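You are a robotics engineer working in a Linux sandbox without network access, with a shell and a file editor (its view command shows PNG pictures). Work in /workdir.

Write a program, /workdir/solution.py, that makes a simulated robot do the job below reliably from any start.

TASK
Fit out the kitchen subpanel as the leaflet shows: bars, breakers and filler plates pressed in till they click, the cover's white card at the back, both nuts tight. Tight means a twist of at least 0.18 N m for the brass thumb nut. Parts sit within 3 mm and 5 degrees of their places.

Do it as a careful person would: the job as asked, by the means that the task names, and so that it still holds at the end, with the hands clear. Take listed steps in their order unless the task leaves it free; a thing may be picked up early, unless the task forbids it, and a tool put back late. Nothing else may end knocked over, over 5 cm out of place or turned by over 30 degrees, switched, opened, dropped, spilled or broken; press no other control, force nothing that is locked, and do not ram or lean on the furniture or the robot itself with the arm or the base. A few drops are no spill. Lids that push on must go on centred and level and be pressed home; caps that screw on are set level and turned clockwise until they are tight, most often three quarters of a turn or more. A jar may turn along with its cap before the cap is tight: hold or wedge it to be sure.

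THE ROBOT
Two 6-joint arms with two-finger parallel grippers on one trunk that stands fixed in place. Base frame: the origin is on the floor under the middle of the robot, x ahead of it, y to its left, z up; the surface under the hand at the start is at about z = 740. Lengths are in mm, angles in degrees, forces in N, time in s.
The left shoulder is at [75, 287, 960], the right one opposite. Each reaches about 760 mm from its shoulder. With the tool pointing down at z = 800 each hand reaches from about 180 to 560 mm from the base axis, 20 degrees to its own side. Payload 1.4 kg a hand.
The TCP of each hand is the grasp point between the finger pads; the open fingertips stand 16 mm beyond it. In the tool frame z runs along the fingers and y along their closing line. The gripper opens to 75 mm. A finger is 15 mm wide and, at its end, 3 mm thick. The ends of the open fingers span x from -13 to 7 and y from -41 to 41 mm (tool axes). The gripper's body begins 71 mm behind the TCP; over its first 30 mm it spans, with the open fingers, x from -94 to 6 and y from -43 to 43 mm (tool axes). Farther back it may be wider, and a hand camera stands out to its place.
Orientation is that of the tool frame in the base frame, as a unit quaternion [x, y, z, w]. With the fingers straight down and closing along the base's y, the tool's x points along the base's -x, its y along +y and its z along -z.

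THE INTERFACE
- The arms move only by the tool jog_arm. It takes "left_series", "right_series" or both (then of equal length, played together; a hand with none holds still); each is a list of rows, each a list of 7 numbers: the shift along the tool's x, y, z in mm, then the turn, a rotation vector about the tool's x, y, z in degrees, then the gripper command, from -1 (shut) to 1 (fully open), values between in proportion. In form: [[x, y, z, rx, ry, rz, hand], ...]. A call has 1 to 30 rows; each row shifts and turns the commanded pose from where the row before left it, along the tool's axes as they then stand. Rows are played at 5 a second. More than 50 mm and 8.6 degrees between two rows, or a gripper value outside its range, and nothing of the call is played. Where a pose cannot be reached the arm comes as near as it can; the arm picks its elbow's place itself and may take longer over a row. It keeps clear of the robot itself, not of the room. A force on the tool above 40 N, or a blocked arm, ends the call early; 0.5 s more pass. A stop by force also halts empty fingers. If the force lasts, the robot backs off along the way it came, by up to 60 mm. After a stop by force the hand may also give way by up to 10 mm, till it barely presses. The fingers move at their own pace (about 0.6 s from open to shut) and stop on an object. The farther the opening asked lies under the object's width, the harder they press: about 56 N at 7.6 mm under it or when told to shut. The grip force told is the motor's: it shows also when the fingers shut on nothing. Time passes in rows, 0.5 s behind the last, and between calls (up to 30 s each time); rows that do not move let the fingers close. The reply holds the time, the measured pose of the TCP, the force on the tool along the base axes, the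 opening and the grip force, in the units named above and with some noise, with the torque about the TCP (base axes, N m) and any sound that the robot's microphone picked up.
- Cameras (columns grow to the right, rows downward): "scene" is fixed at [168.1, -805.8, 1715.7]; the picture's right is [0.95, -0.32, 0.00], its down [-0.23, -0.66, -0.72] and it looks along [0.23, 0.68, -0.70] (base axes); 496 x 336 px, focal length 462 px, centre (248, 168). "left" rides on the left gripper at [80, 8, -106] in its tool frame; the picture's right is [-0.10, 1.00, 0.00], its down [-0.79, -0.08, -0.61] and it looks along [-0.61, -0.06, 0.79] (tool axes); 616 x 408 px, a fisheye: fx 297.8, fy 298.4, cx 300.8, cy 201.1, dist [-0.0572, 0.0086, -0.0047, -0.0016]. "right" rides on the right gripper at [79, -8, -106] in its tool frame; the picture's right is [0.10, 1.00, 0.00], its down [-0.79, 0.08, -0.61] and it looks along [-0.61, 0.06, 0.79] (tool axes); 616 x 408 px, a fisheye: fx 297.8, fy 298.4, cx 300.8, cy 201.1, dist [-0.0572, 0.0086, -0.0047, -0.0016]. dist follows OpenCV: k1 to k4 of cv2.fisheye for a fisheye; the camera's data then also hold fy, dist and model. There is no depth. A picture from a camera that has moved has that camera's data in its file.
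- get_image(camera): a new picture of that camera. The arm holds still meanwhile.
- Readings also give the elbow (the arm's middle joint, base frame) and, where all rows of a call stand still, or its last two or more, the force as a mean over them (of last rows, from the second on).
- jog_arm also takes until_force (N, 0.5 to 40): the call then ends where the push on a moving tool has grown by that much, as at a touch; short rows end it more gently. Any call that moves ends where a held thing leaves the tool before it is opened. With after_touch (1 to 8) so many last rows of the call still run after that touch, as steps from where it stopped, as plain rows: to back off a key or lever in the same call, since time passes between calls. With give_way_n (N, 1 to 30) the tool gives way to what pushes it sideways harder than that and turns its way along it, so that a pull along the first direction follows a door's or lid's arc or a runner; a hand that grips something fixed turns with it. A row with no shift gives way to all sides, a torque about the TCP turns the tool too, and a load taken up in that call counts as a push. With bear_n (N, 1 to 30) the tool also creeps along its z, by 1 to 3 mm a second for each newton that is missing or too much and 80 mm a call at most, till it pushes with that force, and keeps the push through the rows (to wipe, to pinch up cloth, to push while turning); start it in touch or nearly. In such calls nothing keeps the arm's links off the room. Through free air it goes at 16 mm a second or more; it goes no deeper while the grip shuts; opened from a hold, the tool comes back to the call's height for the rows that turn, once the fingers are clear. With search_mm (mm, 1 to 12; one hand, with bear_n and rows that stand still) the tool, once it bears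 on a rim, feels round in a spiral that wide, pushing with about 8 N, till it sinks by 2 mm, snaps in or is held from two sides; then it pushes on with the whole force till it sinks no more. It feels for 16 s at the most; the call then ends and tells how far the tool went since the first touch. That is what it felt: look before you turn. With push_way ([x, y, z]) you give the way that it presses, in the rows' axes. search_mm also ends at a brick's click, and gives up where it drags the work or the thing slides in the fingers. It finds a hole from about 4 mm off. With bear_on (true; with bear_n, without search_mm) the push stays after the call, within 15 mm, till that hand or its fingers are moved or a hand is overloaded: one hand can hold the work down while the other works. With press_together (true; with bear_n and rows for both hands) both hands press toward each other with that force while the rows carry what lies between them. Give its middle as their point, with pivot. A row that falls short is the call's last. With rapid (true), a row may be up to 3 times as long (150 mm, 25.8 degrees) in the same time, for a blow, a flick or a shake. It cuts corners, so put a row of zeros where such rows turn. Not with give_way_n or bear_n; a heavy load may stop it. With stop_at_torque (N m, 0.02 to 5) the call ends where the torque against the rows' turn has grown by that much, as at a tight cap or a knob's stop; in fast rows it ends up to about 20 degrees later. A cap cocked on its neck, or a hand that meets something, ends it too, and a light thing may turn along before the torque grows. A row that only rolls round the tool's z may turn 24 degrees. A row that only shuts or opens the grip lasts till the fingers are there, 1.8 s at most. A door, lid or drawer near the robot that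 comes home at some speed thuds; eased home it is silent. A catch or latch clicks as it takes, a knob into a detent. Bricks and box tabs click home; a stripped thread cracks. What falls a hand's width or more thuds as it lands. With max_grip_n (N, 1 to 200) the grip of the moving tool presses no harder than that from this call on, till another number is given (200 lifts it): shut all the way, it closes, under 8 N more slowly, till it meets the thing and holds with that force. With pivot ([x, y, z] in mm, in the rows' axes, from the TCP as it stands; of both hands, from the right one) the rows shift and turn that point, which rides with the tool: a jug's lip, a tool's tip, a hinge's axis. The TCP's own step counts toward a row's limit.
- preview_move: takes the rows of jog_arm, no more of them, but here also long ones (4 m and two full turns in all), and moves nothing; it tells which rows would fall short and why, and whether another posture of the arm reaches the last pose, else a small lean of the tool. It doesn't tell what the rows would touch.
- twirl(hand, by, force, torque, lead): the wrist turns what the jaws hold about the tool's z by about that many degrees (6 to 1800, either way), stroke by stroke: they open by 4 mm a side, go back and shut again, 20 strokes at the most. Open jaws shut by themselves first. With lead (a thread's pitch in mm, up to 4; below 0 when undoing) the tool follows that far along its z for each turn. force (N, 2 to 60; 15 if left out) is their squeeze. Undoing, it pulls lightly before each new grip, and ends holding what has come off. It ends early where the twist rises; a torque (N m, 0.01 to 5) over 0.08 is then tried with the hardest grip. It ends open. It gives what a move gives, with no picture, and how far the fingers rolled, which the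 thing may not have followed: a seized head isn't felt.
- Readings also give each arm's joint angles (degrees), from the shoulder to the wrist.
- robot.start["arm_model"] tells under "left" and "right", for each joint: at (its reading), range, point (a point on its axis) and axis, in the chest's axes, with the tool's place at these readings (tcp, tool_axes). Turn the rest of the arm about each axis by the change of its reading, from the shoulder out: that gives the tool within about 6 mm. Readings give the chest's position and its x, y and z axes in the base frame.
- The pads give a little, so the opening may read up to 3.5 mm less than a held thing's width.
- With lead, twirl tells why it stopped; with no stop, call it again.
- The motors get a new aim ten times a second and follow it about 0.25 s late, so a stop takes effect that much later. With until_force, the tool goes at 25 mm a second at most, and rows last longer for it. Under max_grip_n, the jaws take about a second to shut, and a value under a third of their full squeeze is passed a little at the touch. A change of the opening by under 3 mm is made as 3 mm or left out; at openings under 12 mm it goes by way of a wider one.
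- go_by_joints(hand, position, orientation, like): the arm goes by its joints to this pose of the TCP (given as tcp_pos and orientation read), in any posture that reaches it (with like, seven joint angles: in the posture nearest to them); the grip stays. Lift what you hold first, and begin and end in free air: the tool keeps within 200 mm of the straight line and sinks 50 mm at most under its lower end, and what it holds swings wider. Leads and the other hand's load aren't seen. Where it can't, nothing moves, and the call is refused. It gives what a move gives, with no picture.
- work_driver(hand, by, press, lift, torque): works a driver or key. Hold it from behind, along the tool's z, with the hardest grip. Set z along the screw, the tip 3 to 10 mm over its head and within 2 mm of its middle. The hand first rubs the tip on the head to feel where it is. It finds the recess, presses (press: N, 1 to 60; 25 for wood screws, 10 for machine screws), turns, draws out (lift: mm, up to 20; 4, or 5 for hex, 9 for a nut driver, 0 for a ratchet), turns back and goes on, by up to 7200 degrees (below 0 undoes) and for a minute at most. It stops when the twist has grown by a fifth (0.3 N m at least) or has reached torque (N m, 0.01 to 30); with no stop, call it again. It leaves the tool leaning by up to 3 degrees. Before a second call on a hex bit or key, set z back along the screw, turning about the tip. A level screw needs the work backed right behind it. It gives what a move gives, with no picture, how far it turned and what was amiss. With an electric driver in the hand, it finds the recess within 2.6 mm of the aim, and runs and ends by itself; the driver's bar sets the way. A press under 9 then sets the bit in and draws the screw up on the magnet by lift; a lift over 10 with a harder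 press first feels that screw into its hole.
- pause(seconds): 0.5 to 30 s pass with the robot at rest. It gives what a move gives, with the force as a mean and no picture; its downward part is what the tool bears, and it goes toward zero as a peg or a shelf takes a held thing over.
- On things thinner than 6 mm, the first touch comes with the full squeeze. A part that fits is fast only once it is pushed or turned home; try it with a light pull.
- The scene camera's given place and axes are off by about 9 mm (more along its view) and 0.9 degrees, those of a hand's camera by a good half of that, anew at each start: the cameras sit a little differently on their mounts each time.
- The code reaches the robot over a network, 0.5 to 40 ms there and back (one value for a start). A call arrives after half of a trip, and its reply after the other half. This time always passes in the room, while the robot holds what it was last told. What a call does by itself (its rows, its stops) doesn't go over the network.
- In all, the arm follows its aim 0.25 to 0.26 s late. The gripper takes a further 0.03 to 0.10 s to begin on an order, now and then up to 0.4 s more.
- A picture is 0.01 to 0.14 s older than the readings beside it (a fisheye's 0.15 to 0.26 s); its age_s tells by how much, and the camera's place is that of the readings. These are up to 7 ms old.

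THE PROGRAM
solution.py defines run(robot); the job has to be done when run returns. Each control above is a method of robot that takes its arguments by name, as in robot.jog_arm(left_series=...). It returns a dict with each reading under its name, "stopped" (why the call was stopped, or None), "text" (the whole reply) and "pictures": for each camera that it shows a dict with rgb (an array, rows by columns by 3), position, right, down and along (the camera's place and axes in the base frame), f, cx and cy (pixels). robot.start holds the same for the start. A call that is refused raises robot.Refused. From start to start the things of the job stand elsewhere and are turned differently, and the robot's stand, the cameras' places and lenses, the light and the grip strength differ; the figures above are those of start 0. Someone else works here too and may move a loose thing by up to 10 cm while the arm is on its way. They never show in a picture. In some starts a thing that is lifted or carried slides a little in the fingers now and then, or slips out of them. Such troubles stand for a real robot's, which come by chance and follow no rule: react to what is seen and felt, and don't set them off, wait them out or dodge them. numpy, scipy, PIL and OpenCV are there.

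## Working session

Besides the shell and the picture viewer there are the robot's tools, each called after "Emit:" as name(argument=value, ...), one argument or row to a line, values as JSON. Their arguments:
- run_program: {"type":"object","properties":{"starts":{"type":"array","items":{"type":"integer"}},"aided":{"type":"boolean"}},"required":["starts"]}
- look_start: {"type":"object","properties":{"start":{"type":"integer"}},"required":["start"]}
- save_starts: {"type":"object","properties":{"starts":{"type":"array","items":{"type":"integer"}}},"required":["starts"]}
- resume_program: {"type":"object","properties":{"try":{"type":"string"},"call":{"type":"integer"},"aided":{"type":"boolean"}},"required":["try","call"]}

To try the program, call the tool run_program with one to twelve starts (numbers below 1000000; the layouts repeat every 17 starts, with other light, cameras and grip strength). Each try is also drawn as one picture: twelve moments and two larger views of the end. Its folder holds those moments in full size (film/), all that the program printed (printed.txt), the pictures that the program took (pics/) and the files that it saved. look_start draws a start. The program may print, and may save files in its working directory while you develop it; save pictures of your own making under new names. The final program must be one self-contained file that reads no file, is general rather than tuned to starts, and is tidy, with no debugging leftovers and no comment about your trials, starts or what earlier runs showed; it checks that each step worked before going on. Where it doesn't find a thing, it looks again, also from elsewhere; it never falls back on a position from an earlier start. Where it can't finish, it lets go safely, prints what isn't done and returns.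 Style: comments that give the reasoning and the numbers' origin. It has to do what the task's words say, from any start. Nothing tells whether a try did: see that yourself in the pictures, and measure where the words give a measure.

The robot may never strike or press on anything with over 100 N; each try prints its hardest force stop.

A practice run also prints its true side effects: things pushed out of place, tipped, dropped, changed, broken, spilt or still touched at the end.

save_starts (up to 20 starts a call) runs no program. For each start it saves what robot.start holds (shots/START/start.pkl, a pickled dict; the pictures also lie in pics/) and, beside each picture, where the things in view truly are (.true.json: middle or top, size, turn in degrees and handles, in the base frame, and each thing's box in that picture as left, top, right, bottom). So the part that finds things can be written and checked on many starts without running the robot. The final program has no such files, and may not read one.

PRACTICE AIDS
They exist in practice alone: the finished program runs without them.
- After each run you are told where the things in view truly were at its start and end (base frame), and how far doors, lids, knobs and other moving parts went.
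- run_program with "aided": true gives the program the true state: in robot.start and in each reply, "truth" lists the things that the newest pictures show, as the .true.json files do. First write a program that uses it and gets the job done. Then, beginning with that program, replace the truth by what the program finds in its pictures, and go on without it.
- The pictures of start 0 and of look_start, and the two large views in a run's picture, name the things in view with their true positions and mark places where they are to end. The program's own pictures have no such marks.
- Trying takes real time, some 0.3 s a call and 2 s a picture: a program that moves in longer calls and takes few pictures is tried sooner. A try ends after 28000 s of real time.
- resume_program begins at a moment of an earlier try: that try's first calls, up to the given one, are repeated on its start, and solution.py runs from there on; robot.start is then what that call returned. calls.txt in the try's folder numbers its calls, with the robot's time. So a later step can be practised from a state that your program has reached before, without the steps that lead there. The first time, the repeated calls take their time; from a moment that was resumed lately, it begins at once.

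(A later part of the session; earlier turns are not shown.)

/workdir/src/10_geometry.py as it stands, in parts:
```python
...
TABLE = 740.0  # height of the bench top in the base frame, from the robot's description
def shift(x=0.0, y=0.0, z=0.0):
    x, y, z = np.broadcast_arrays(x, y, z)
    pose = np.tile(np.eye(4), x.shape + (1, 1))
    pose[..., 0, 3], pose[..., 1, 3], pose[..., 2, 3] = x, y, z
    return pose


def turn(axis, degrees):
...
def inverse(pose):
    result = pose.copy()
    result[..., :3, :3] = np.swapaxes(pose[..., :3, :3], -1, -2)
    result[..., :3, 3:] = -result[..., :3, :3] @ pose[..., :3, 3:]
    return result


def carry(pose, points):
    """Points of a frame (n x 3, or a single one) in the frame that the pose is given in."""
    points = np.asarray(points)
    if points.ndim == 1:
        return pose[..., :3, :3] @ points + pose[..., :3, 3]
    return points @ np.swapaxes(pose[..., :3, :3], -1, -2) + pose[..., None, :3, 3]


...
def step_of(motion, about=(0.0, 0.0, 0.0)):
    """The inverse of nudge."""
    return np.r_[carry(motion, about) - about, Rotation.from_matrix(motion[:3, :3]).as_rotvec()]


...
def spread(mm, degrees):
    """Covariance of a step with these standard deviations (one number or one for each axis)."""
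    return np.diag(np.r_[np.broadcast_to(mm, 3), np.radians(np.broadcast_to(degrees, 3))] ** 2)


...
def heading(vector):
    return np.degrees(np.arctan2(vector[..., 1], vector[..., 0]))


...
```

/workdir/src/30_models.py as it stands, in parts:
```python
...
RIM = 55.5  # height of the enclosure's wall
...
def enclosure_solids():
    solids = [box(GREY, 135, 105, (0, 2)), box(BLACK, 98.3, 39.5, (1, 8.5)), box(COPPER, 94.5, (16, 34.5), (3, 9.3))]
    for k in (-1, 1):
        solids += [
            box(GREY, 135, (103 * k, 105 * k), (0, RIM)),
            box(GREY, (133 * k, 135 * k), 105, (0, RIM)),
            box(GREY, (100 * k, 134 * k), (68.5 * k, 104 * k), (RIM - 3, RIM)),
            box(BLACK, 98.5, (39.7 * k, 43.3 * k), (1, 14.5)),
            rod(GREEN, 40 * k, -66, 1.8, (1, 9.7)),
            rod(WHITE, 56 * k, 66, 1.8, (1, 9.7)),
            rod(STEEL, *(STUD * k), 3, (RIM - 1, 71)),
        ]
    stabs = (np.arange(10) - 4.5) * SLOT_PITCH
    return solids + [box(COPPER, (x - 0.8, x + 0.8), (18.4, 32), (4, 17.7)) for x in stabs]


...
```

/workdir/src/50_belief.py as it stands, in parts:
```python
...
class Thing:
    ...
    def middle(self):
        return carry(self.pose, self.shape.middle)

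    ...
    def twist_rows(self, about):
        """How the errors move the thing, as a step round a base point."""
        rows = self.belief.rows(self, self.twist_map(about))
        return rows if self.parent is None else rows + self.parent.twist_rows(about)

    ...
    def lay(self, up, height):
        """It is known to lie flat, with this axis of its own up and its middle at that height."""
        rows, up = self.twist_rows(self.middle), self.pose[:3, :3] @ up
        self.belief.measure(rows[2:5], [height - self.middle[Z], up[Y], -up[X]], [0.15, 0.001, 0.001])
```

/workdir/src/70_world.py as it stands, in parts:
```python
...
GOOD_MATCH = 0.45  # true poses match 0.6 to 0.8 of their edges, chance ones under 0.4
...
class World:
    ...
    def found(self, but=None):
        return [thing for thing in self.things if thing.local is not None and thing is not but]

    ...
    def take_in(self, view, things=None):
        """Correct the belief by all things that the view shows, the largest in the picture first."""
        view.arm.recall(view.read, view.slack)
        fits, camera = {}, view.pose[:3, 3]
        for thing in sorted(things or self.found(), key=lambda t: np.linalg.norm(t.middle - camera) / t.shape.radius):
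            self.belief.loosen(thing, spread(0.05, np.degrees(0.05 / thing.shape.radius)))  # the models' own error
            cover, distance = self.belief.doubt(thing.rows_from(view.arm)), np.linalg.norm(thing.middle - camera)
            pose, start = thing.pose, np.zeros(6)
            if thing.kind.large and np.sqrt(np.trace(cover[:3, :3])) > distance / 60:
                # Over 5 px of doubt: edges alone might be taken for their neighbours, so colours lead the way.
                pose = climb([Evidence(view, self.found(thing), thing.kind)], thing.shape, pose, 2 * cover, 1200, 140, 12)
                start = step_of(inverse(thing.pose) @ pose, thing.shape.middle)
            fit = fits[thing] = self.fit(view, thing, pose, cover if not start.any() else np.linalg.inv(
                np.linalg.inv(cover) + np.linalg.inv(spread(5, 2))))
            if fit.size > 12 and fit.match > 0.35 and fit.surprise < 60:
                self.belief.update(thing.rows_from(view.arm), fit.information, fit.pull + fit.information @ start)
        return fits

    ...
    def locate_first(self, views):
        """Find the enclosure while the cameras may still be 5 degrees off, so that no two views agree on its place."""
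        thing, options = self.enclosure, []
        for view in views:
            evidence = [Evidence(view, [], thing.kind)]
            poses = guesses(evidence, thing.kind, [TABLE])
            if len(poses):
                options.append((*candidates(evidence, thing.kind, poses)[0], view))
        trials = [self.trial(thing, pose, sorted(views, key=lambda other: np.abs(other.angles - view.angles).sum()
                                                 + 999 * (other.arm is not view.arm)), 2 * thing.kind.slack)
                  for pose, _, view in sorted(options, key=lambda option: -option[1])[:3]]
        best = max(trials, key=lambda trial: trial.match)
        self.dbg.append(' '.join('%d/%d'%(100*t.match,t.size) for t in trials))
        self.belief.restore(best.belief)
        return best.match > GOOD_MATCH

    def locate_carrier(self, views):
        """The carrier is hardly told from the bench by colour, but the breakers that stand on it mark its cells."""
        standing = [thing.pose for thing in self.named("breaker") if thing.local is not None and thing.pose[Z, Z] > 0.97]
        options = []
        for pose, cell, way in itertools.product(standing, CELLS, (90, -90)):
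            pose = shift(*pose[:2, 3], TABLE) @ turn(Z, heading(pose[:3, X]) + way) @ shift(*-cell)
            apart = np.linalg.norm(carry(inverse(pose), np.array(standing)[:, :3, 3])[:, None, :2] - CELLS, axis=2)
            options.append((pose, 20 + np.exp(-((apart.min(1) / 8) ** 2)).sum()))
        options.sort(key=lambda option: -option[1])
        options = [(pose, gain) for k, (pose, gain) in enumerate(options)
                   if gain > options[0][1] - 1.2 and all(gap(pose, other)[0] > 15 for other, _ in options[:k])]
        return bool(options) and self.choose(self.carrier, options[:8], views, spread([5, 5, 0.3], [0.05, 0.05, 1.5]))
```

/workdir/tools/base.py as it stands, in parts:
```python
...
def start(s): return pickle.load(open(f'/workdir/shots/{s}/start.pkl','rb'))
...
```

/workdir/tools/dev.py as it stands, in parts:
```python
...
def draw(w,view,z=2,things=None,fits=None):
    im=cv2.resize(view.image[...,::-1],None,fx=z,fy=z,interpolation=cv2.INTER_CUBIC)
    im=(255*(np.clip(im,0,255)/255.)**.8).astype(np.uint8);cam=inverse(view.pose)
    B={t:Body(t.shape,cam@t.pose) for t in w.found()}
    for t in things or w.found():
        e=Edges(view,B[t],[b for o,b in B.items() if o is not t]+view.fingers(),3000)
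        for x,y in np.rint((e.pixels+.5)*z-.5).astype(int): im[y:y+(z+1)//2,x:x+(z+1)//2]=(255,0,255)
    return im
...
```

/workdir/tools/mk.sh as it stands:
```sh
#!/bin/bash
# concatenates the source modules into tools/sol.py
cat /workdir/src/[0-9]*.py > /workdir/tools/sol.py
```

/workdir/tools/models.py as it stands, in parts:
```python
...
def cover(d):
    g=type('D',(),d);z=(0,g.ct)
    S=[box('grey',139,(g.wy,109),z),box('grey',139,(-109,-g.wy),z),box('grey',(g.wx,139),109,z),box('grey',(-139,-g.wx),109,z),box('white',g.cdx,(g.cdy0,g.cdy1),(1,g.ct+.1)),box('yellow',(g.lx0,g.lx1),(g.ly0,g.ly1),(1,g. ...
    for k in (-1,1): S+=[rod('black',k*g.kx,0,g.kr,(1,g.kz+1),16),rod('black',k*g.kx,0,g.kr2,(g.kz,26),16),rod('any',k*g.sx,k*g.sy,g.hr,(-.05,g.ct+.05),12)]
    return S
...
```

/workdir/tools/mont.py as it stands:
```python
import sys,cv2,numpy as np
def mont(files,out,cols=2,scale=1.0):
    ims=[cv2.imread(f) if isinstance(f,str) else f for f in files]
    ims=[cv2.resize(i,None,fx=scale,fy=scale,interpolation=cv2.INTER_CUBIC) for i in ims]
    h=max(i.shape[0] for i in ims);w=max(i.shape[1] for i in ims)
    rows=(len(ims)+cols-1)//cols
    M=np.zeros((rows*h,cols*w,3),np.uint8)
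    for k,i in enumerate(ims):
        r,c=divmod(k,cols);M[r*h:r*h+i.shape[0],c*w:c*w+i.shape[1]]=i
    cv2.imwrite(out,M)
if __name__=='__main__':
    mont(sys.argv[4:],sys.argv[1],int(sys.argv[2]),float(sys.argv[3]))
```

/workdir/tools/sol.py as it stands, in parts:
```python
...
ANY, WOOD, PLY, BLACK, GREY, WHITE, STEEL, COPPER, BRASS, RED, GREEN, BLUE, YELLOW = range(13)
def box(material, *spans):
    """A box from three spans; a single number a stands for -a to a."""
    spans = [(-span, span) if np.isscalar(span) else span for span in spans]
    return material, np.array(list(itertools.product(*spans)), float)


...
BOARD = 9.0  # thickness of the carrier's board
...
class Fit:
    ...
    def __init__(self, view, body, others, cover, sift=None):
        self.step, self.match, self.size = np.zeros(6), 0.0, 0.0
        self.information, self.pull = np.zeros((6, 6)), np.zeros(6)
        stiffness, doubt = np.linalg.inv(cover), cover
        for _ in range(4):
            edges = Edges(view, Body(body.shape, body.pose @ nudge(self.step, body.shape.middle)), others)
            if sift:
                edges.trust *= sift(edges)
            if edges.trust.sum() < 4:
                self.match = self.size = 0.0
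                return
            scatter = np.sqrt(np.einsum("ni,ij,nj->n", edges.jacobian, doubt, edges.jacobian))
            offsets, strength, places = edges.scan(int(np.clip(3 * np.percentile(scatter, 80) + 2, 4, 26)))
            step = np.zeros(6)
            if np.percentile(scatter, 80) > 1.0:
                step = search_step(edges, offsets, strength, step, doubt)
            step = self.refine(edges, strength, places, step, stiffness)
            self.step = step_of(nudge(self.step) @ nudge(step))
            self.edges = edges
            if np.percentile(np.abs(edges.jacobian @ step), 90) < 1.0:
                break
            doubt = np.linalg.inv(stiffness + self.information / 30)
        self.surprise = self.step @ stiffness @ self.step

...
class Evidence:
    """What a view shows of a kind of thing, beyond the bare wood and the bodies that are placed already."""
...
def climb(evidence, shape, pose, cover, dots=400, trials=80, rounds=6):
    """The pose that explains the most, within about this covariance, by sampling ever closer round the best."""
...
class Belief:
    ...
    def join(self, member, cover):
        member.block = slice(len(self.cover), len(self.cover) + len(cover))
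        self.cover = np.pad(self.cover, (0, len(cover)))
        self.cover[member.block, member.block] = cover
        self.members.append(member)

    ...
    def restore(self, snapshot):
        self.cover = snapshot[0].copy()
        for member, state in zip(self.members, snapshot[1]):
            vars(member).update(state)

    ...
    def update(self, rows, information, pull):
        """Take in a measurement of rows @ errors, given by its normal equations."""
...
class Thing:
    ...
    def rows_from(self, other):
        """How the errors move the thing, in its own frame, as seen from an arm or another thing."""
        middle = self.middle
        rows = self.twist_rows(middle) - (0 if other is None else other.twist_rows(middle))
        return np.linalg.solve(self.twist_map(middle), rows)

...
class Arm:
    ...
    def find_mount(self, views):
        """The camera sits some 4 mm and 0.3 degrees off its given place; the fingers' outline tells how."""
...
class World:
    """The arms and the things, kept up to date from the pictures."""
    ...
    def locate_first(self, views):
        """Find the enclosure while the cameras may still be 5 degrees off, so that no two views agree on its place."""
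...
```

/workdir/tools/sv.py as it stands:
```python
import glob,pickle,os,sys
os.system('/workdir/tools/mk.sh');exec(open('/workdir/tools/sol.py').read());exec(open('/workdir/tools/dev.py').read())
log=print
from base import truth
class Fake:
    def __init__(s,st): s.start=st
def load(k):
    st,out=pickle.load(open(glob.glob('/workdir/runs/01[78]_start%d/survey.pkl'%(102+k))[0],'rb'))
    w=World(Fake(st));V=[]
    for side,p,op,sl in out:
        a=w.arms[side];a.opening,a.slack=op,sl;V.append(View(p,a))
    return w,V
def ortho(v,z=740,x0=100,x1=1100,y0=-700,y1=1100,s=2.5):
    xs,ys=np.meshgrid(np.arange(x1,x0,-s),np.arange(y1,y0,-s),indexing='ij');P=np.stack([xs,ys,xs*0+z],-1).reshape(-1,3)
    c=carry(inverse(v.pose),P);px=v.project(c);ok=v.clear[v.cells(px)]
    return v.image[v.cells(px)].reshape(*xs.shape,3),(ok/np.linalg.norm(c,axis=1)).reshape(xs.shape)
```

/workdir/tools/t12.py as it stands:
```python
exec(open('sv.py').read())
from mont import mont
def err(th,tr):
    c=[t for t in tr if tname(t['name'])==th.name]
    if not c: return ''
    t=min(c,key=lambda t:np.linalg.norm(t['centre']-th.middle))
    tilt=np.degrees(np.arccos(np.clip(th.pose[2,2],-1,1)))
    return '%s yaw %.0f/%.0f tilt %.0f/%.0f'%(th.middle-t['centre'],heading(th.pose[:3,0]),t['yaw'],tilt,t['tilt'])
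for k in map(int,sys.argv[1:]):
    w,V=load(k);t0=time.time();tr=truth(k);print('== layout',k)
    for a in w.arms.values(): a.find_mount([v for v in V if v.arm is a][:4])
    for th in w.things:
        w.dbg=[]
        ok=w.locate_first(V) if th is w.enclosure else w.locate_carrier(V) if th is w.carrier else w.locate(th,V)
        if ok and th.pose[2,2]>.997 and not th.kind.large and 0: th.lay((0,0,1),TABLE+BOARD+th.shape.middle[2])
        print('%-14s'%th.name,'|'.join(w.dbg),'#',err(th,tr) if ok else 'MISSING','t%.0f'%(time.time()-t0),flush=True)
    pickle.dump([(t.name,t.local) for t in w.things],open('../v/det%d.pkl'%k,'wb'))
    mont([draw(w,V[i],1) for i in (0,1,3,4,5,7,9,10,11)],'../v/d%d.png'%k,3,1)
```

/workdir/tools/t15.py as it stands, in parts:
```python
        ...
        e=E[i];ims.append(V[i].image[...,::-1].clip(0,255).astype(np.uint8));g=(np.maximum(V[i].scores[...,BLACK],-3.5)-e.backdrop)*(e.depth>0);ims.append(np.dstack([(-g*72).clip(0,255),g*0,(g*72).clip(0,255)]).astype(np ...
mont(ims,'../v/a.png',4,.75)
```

```bash
cd /workdir; cat > tools/t14.py <<'E'
exec(open('sv.py').read())
from mont import mont
ims=[]
ti=World.take_in
def take_in(s,v,things=None):
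    f=ti(s,v,things);x=f[s.enclosure];print('%d:%d/%d/%d'%(V.index(v),100*x.match,x.size,getattr(x,'surprise',0)),end=' ')
    if v is V[-1] or 0: pass
    if len(ims)<4 and x.match<.55 and x.size>100 and k==4: ims.append(draw(s,v,1))
    return f
World.take_in=take_in
tr=World.trial
def trial(s,*a):
    r=tr(s,*a);print('=>',round(r.match,2));return r
World.trial=trial
for k in map(int,sys.argv[1:]):
    w,V=load(k);print('== layout',k);w.dbg=[]
    for a in w.arms.values(): a.find_mount([v for v in V if v.arm is a][:4])
    w.locate_first(V)
    print([a.errors[:6] for a in w.arms.values()])
if ims: mont(ims,'../v/a.png',2,1.3)
E
cd tools; python t14.py 4 14
```

```text
== layout 4
0:53/266/7 2:45/249/23 4:33/257/24 3:34/222/18 7:48/241/28 5:37/196/10 6:0/0/0 13:60/261/12 11:58/258/25 1:46/236/11 8:39/251/18 12:0/0/0 10:81/38/11 9:45/274/12 => 0.46
9:59/272/4 12:0/0/0 11:66/255/8 8:49/236/9 13:68/258/5 1:62/239/2 10:83/46/4 5:53/173/1 7:69/237/0 4:65/211/1 2:65/275/18 6:0/0/0 0:67/262/5 3:74/196/7 => 0.64
2:65/276/16 4:65/211/3 0:67/266/2 7:69/240/9 5:52/173/5 3:74/180/7 6:0/0/0 13:69/257/8 11:65/240/5 8:49/232/9 12:0/0/0 1:62/238/1 9:57/279/10 10:82/44/2 => 0.64
[array([0.5, 0.3, 0.1, 4.4, 0.5, 2. ]), array([ 0.7,  0.5, -0.2,  2.3, -0.2, -1.9])]
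== layout 14
5:84/222/2 2:69/319/2 4:66/192/3 0:71/240/3 7:72/231/9 3:72/149/2 6:69/258/6 12:0/0/0 9:64/256/22 13:67/133/4 11:63/203/15 8:45/72/0 1:62/217/2 10:67/59/4 => 0.68
4:55/216/1 0:72/252/22 2:43/334/14 7:39/212/22 3:51/104/8 5:15/211/3 6:23/178/10 13:65/134/4 11:57/208/25 1:61/217/14 8:42/74/0 12:0/0/0 9:58/256/7 10:65/49/7 => 0.49
7:61/229/3 4:57/235/4 0:57/250/8 2:68/330/29 6:46/187/5 3:60/147/5 5:75/225/28 8:43/73/0 11:62/219/6 13:65/135/10 10:68/64/2 9:64/256/5 12:0/0/0 1:61/218/4 => 0.61
[array([ 0.2,  0.4, -0.4, -0.3, -1.3,  0.7]), array([ 0.3, -0.1, -0.6, -1.1, -0.7,  2.3])]
```

View /workdir/v/a.png

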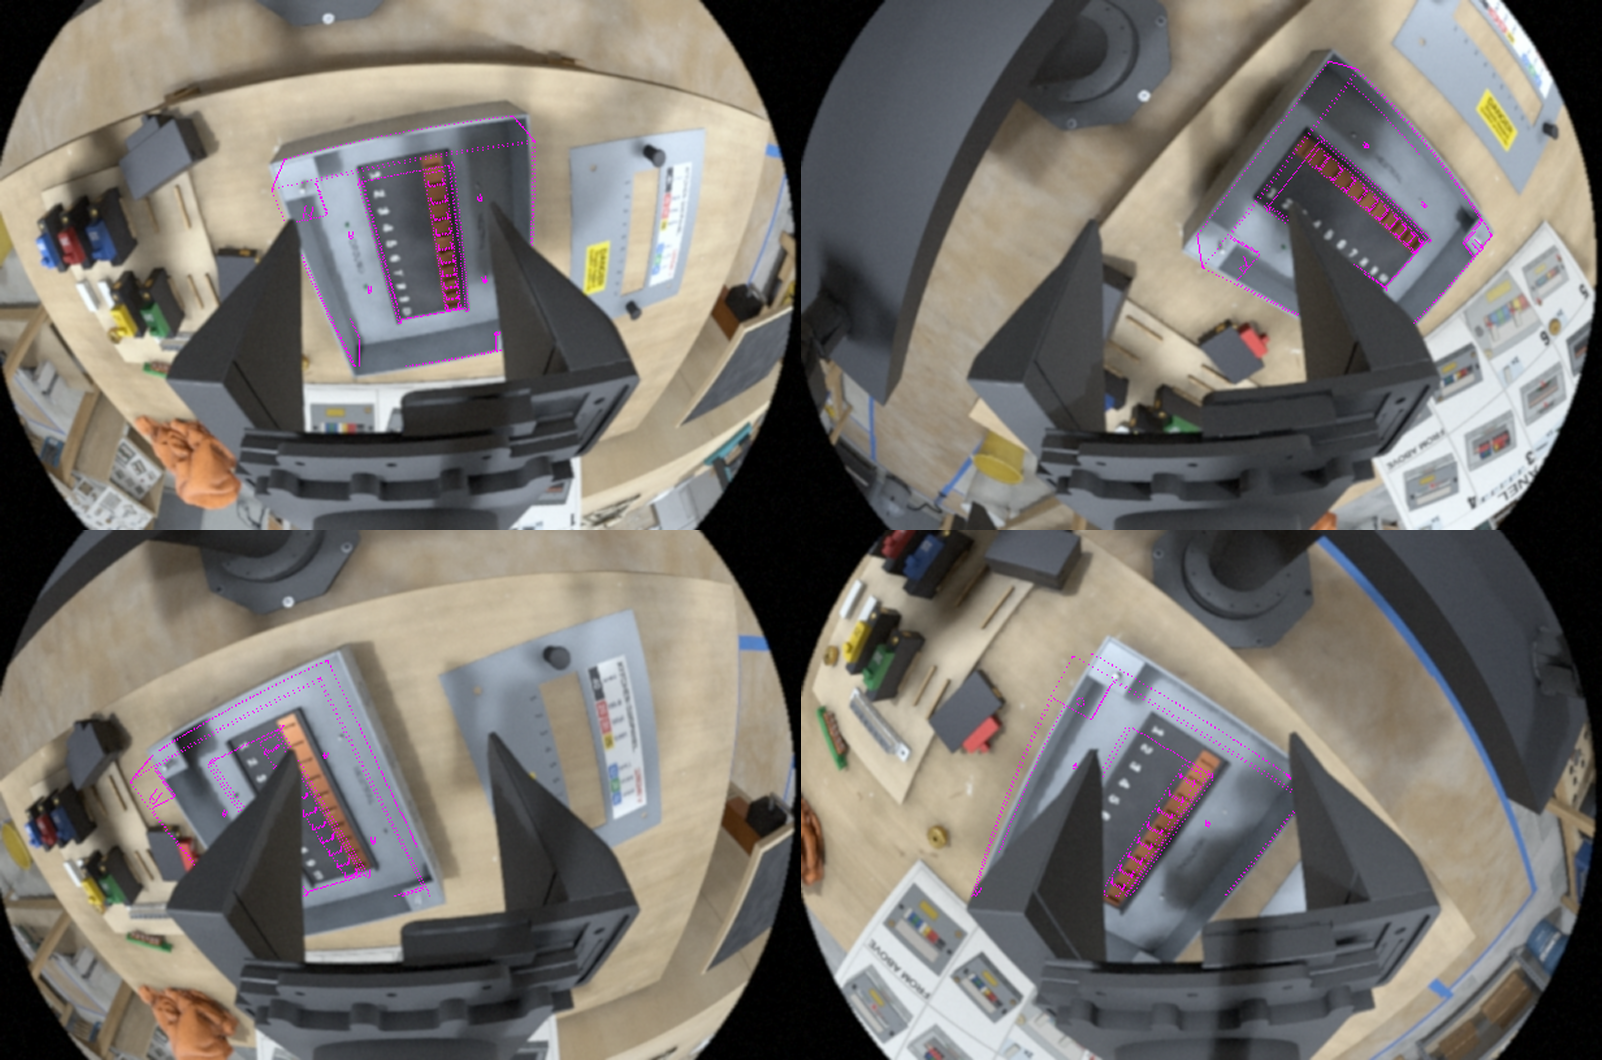

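```bash
cd /workdir; python - <<'E'
p='/workdir/src/30_models.py';s=open(p).read()
s=s.replace('''            box(GREY, (100 * k, 134 * k)''','''            box(ANY, 135.02, (104.9 * k, 105.02 * k), (0.02, RIM - 0.02)),  # outside, the walls mirror the bench
            box(ANY, (134.9 * k, 135.02 * k), 105.02, (0.02, RIM - 0.02)),
            box(GREY, (100 * k, 134 * k)''')
open(p,'w').write(s)
p='/workdir/src/70_world.py';s=open(p).read()
a=s.index('            pose, start = thing.pose');b=s.index('        return fits')
s=s[:a]+'''            starts = [(thing.pose, cover)]
            if thing.kind.large and np.sqrt(np.trace(cover[:3, :3])) > distance / 60:
                # With over 5 px of doubt an edge may be taken for its neighbour, so the colours have a say too.
                climbed = climb([Evidence(view, self.found(thing), thing.kind)], thing.shape, thing.pose, 2 * cover, 1200, 140, 12)
                narrow = np.linalg.inv(np.linalg.inv(cover) + np.linalg.inv(spread(4, 1.5)))
                starts += [(climbed, cover), (climbed, narrow), (thing.pose, narrow)]
            fit, pose = max(((self.fit(view, thing, *start), start[0]) for start in starts), key=lambda pair: pair[0].match)
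            fits[thing], start = fit, step_of(inverse(thing.pose) @ pose, thing.shape.middle)
            if fit.size > 12 and fit.match > (0.5 if len(starts) > 1 else 0.38) and fit.surprise < 60:
                self.belief.update(thing.rows_from(view.arm), fit.information, fit.pull + fit.information @ start)
'''+s[b:]
a=s.index('        trials = [self.trial(thing, pose, sorted');b=s.index('    def locate_carrier')
s=s[:a]+'''        trials, doubts = [], self.belief.cover.copy()
        for pose, _, first in sorted(options, key=lambda option: -option[1])[:3]:
            views = sorted(views, key=lambda view: np.abs(view.angles - first.angles).sum() + 999 * (view.arm is not first.arm))
            trials.append((self.trial(thing, pose, views, 2 * thing.kind.slack), views))
        best, views = max(trials, key=lambda pair: pair[0].match)
        self.dbg.append(' '.join('%d/%d'%(100*t.match,t.size) for t,_ in trials))
        # Once more from the best estimates but with the first doubts, so that no early mistake lingers.
        self.belief.restore((doubts, best.belief[1]))
        best = self.trial(thing, shift(*thing.pose[:2, 3], TABLE) @ turn(Z, heading(thing.pose[:3, X])), views, 2 * thing.kind.slack)
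        self.dbg.append('%d'%(100*best.match))
        self.belief.restore(best.belief)
        return best.match > GOOD_MATCH

'''+s[b:]
open(p,'w').write(s)
E
cd tools; export OMP_NUM_THREADS=1; (python t14.py 4 6 0 1 2 3 5 7 > ../v/d1.txt 2>&1 & python t14.py 14 12 8 9 10 11 13 15 16 > ../v/d2.txt 2>&1; wait); cat ../v/d1.txt ../v/d2.txt | awk '/=>/{printf "%s ",$NF; l=$0; next} /array/{print ""; print "   ",l; next} {printf "%s: ",$0}' | sed 's/\/[0-9]*\/[0-9]* / /g'
```

```text
== layout 4: 0.74 0.74 0.74 0.74 
    2:75 4:77 0:74 7:78 5:51 3:77 6:0 13:73 11:79 8:68 12:0 1:77 9:76 10:90 => 0.74
== layout 6: 0.6 0.71 0.74 0.74 
    0:71 4:76 2:70 3:76 7:77 5:66 6:88 13:80 11:76 1:77 8:66 12:0 10:71 9:78 => 0.74
== layout 0: 0.75 0.74 0.75 0.75 
    5:67 2:73 4:79 7:75 0:70 3:74 6:85 12:0 9:80 13:81 11:80 8:59 1:70 10:28 => 0.75
== layout 1: 0.74 0.74 0.71 0.75 
    2:70 4:73 0:75 7:88 5:68 3:69 6:0 13:75 11:82 12:79 8:72 1:79 9:76 10:76 => 0.75
== layout 2: 0.68 0.78 0.68 0.78 
    5:69 2:81 4:81 7:81 0:79 3:84 6:88 12:0 9:77 13:69 1:74 11:80 8:69 10:0 => 0.78
== layout 3: 0.78 0.77 0.77 0.78 
    5:71 2:79 4:77 7:81 0:79 3:82 6:0 12:0 9:78 13:75 1:81 11:81 8:70 10:81 => 0.78
== layout 5: 0.77 0.76 0.77 0.77 
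    0:76 4:83 2:82 3:78 7:81 5:67 6:86 13:81 11:76 1:76 8:68 12:0 10:57 9:76 => 0.77
== layout 7: 0.79 0.63 0.79 0.79 
    4:79 0:81 2:79 7:83 3:68 5:77 6:75 13:88 11:86 8:74 1:72 12:0 9:79 10:83 => 0.79
== layout 14: 0.77 0.76 0.78 0.77 
    7:84 4:77 0:81 2:81 6:76 3:87 5:83 8:51 11:73 13:75 10:58 9:76 12:0 1:64 => 0.77
== layout 12: 0.76 0.77 0.76 0.76 
    4:79 0:76 2:76 7:82 3:74 5:75 6:74 13:85 11:78 1:70 8:76 12:0 9:78 10:0 => 0.76
== layout 8: 0.78 0.77 0.76 0.78 
    5:69 2:79 4:73 0:75 7:72 3:79 6:81 12:0 9:82 13:74 1:78 11:82 8:84 10:79 => 0.78
== layout 9: 0.76 0.76 0.76 0.76 
    0:74 4:81 2:74 3:80 7:83 5:64 6:92 13:76 11:80 1:76 8:58 12:0 10:0 9:74 => 0.76
== layout 10: 0.79 0.79 0.79 0.79 
    4:78 0:79 2:74 7:82 3:83 5:79 6:82 13:85 11:77 8:78 1:74 12:0 9:77 10:0 => 0.79
== layout 11: 0.75 0.75 0.75 0.75 
    2:69 4:73 7:73 0:71 5:61 3:75 6:79 13:81 11:85 8:66 12:0 1:80 9:86 10:0 => 0.75
== layout 13: 0.82 0.79 0.79 0.82 
    5:77 2:83 4:76 7:82 0:80 3:85 6:89 12:0 9:82 13:87 11:82 8:78 1:81 10:0 => 0.82
== layout 15: 0.78 0.78 0.79 0.79 
    2:77 4:75 0:80 7:78 5:69 3:73 6:90 13:83 11:82 8:80 12:0 1:81 9:82 10:0 => 0.79
== layout 16: 0.78 0.78 0.73 0.78 
    5:75 2:78 4:84 7:82 0:80 3:86 6:85 12:0 9:75 13:72 11:76 8:75 1:68 10:91 => 0.78
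```

```bash
cd /workdir; python - <<'E'
p='/workdir/src/70_world.py';s=open(p).read()
s=s.replace('''        self.belief.restore(best.belief)
        return True

    def locate(''','''        self.belief.restore(best.belief)
        self.settle(thing)
        return True

    def settle(self, thing):
        """If a small thing seems to lie flat on the bench or the carrier's board, then it does so exactly."""
        doubt = np.diag(self.belief.doubt(thing.twist_rows(thing.middle))) ** 0.5
        for rest, floor in itertools.product(thing.kind.rests, (TABLE, TABLE + BOARD)):
            up, height = rest[Z, :3], floor + carry(rest, thing.shape.middle)[Z]
            lean = np.abs(thing.pose[:2, :3] @ up) / (3 * doubt[[4, 3]] + 1.3 / thing.shape.radius)
            if lean.max() < 1 and thing.pose[Z, :3] @ up > 0 and abs(height - thing.middle[Z]) < 3 * doubt[Z] + 2:
                return thing.lay(up, height)

    def locate(''')
open(p,'w').write(s)
p='/workdir/src/50_belief.py';s=open(p).read()
s=s.replace("[0.15, 0.001, 0.001])","[0.2, 0.004, 0.004])")
open(p,'w').write(s)
E
cd tools; ./mk.sh; export OMP_NUM_THREADS=1; (python t12.py 0 1 2 3 4 5 6 7 8 > ../v/d1.txt 2>&1 &  sleep 3; python t12.py 9 10 11 12 13 14 15 16 > ../v/d2.txt 2>&1; wait) > /dev/null 2>&1 &
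sleep 20; cat ../v/d1.txt
```

```text
== layout 0
enclosure      74/2719 74/2754 74/2740|74 # [-9.2  5.1  0.5] yaw -95/-96 tilt 0/0 t8
cover          76/2086/100/0 # [-12.5   3.9   0.4] yaw 90/90 tilt 0/0 t10
leaflet        92/857/100/0 #  t13
red breaker    66/1369/100/1 61/1325/95/2 73/853/87/0 64/907/86/0 # [-7.6  3.4  0.6] yaw -91/-91 tilt 0/0 t15
red breaker    67/1225/100/3 76/1166/99/3 # [-7.1  3.4  0.4] yaw 87/87 tilt 0/0 t17
```

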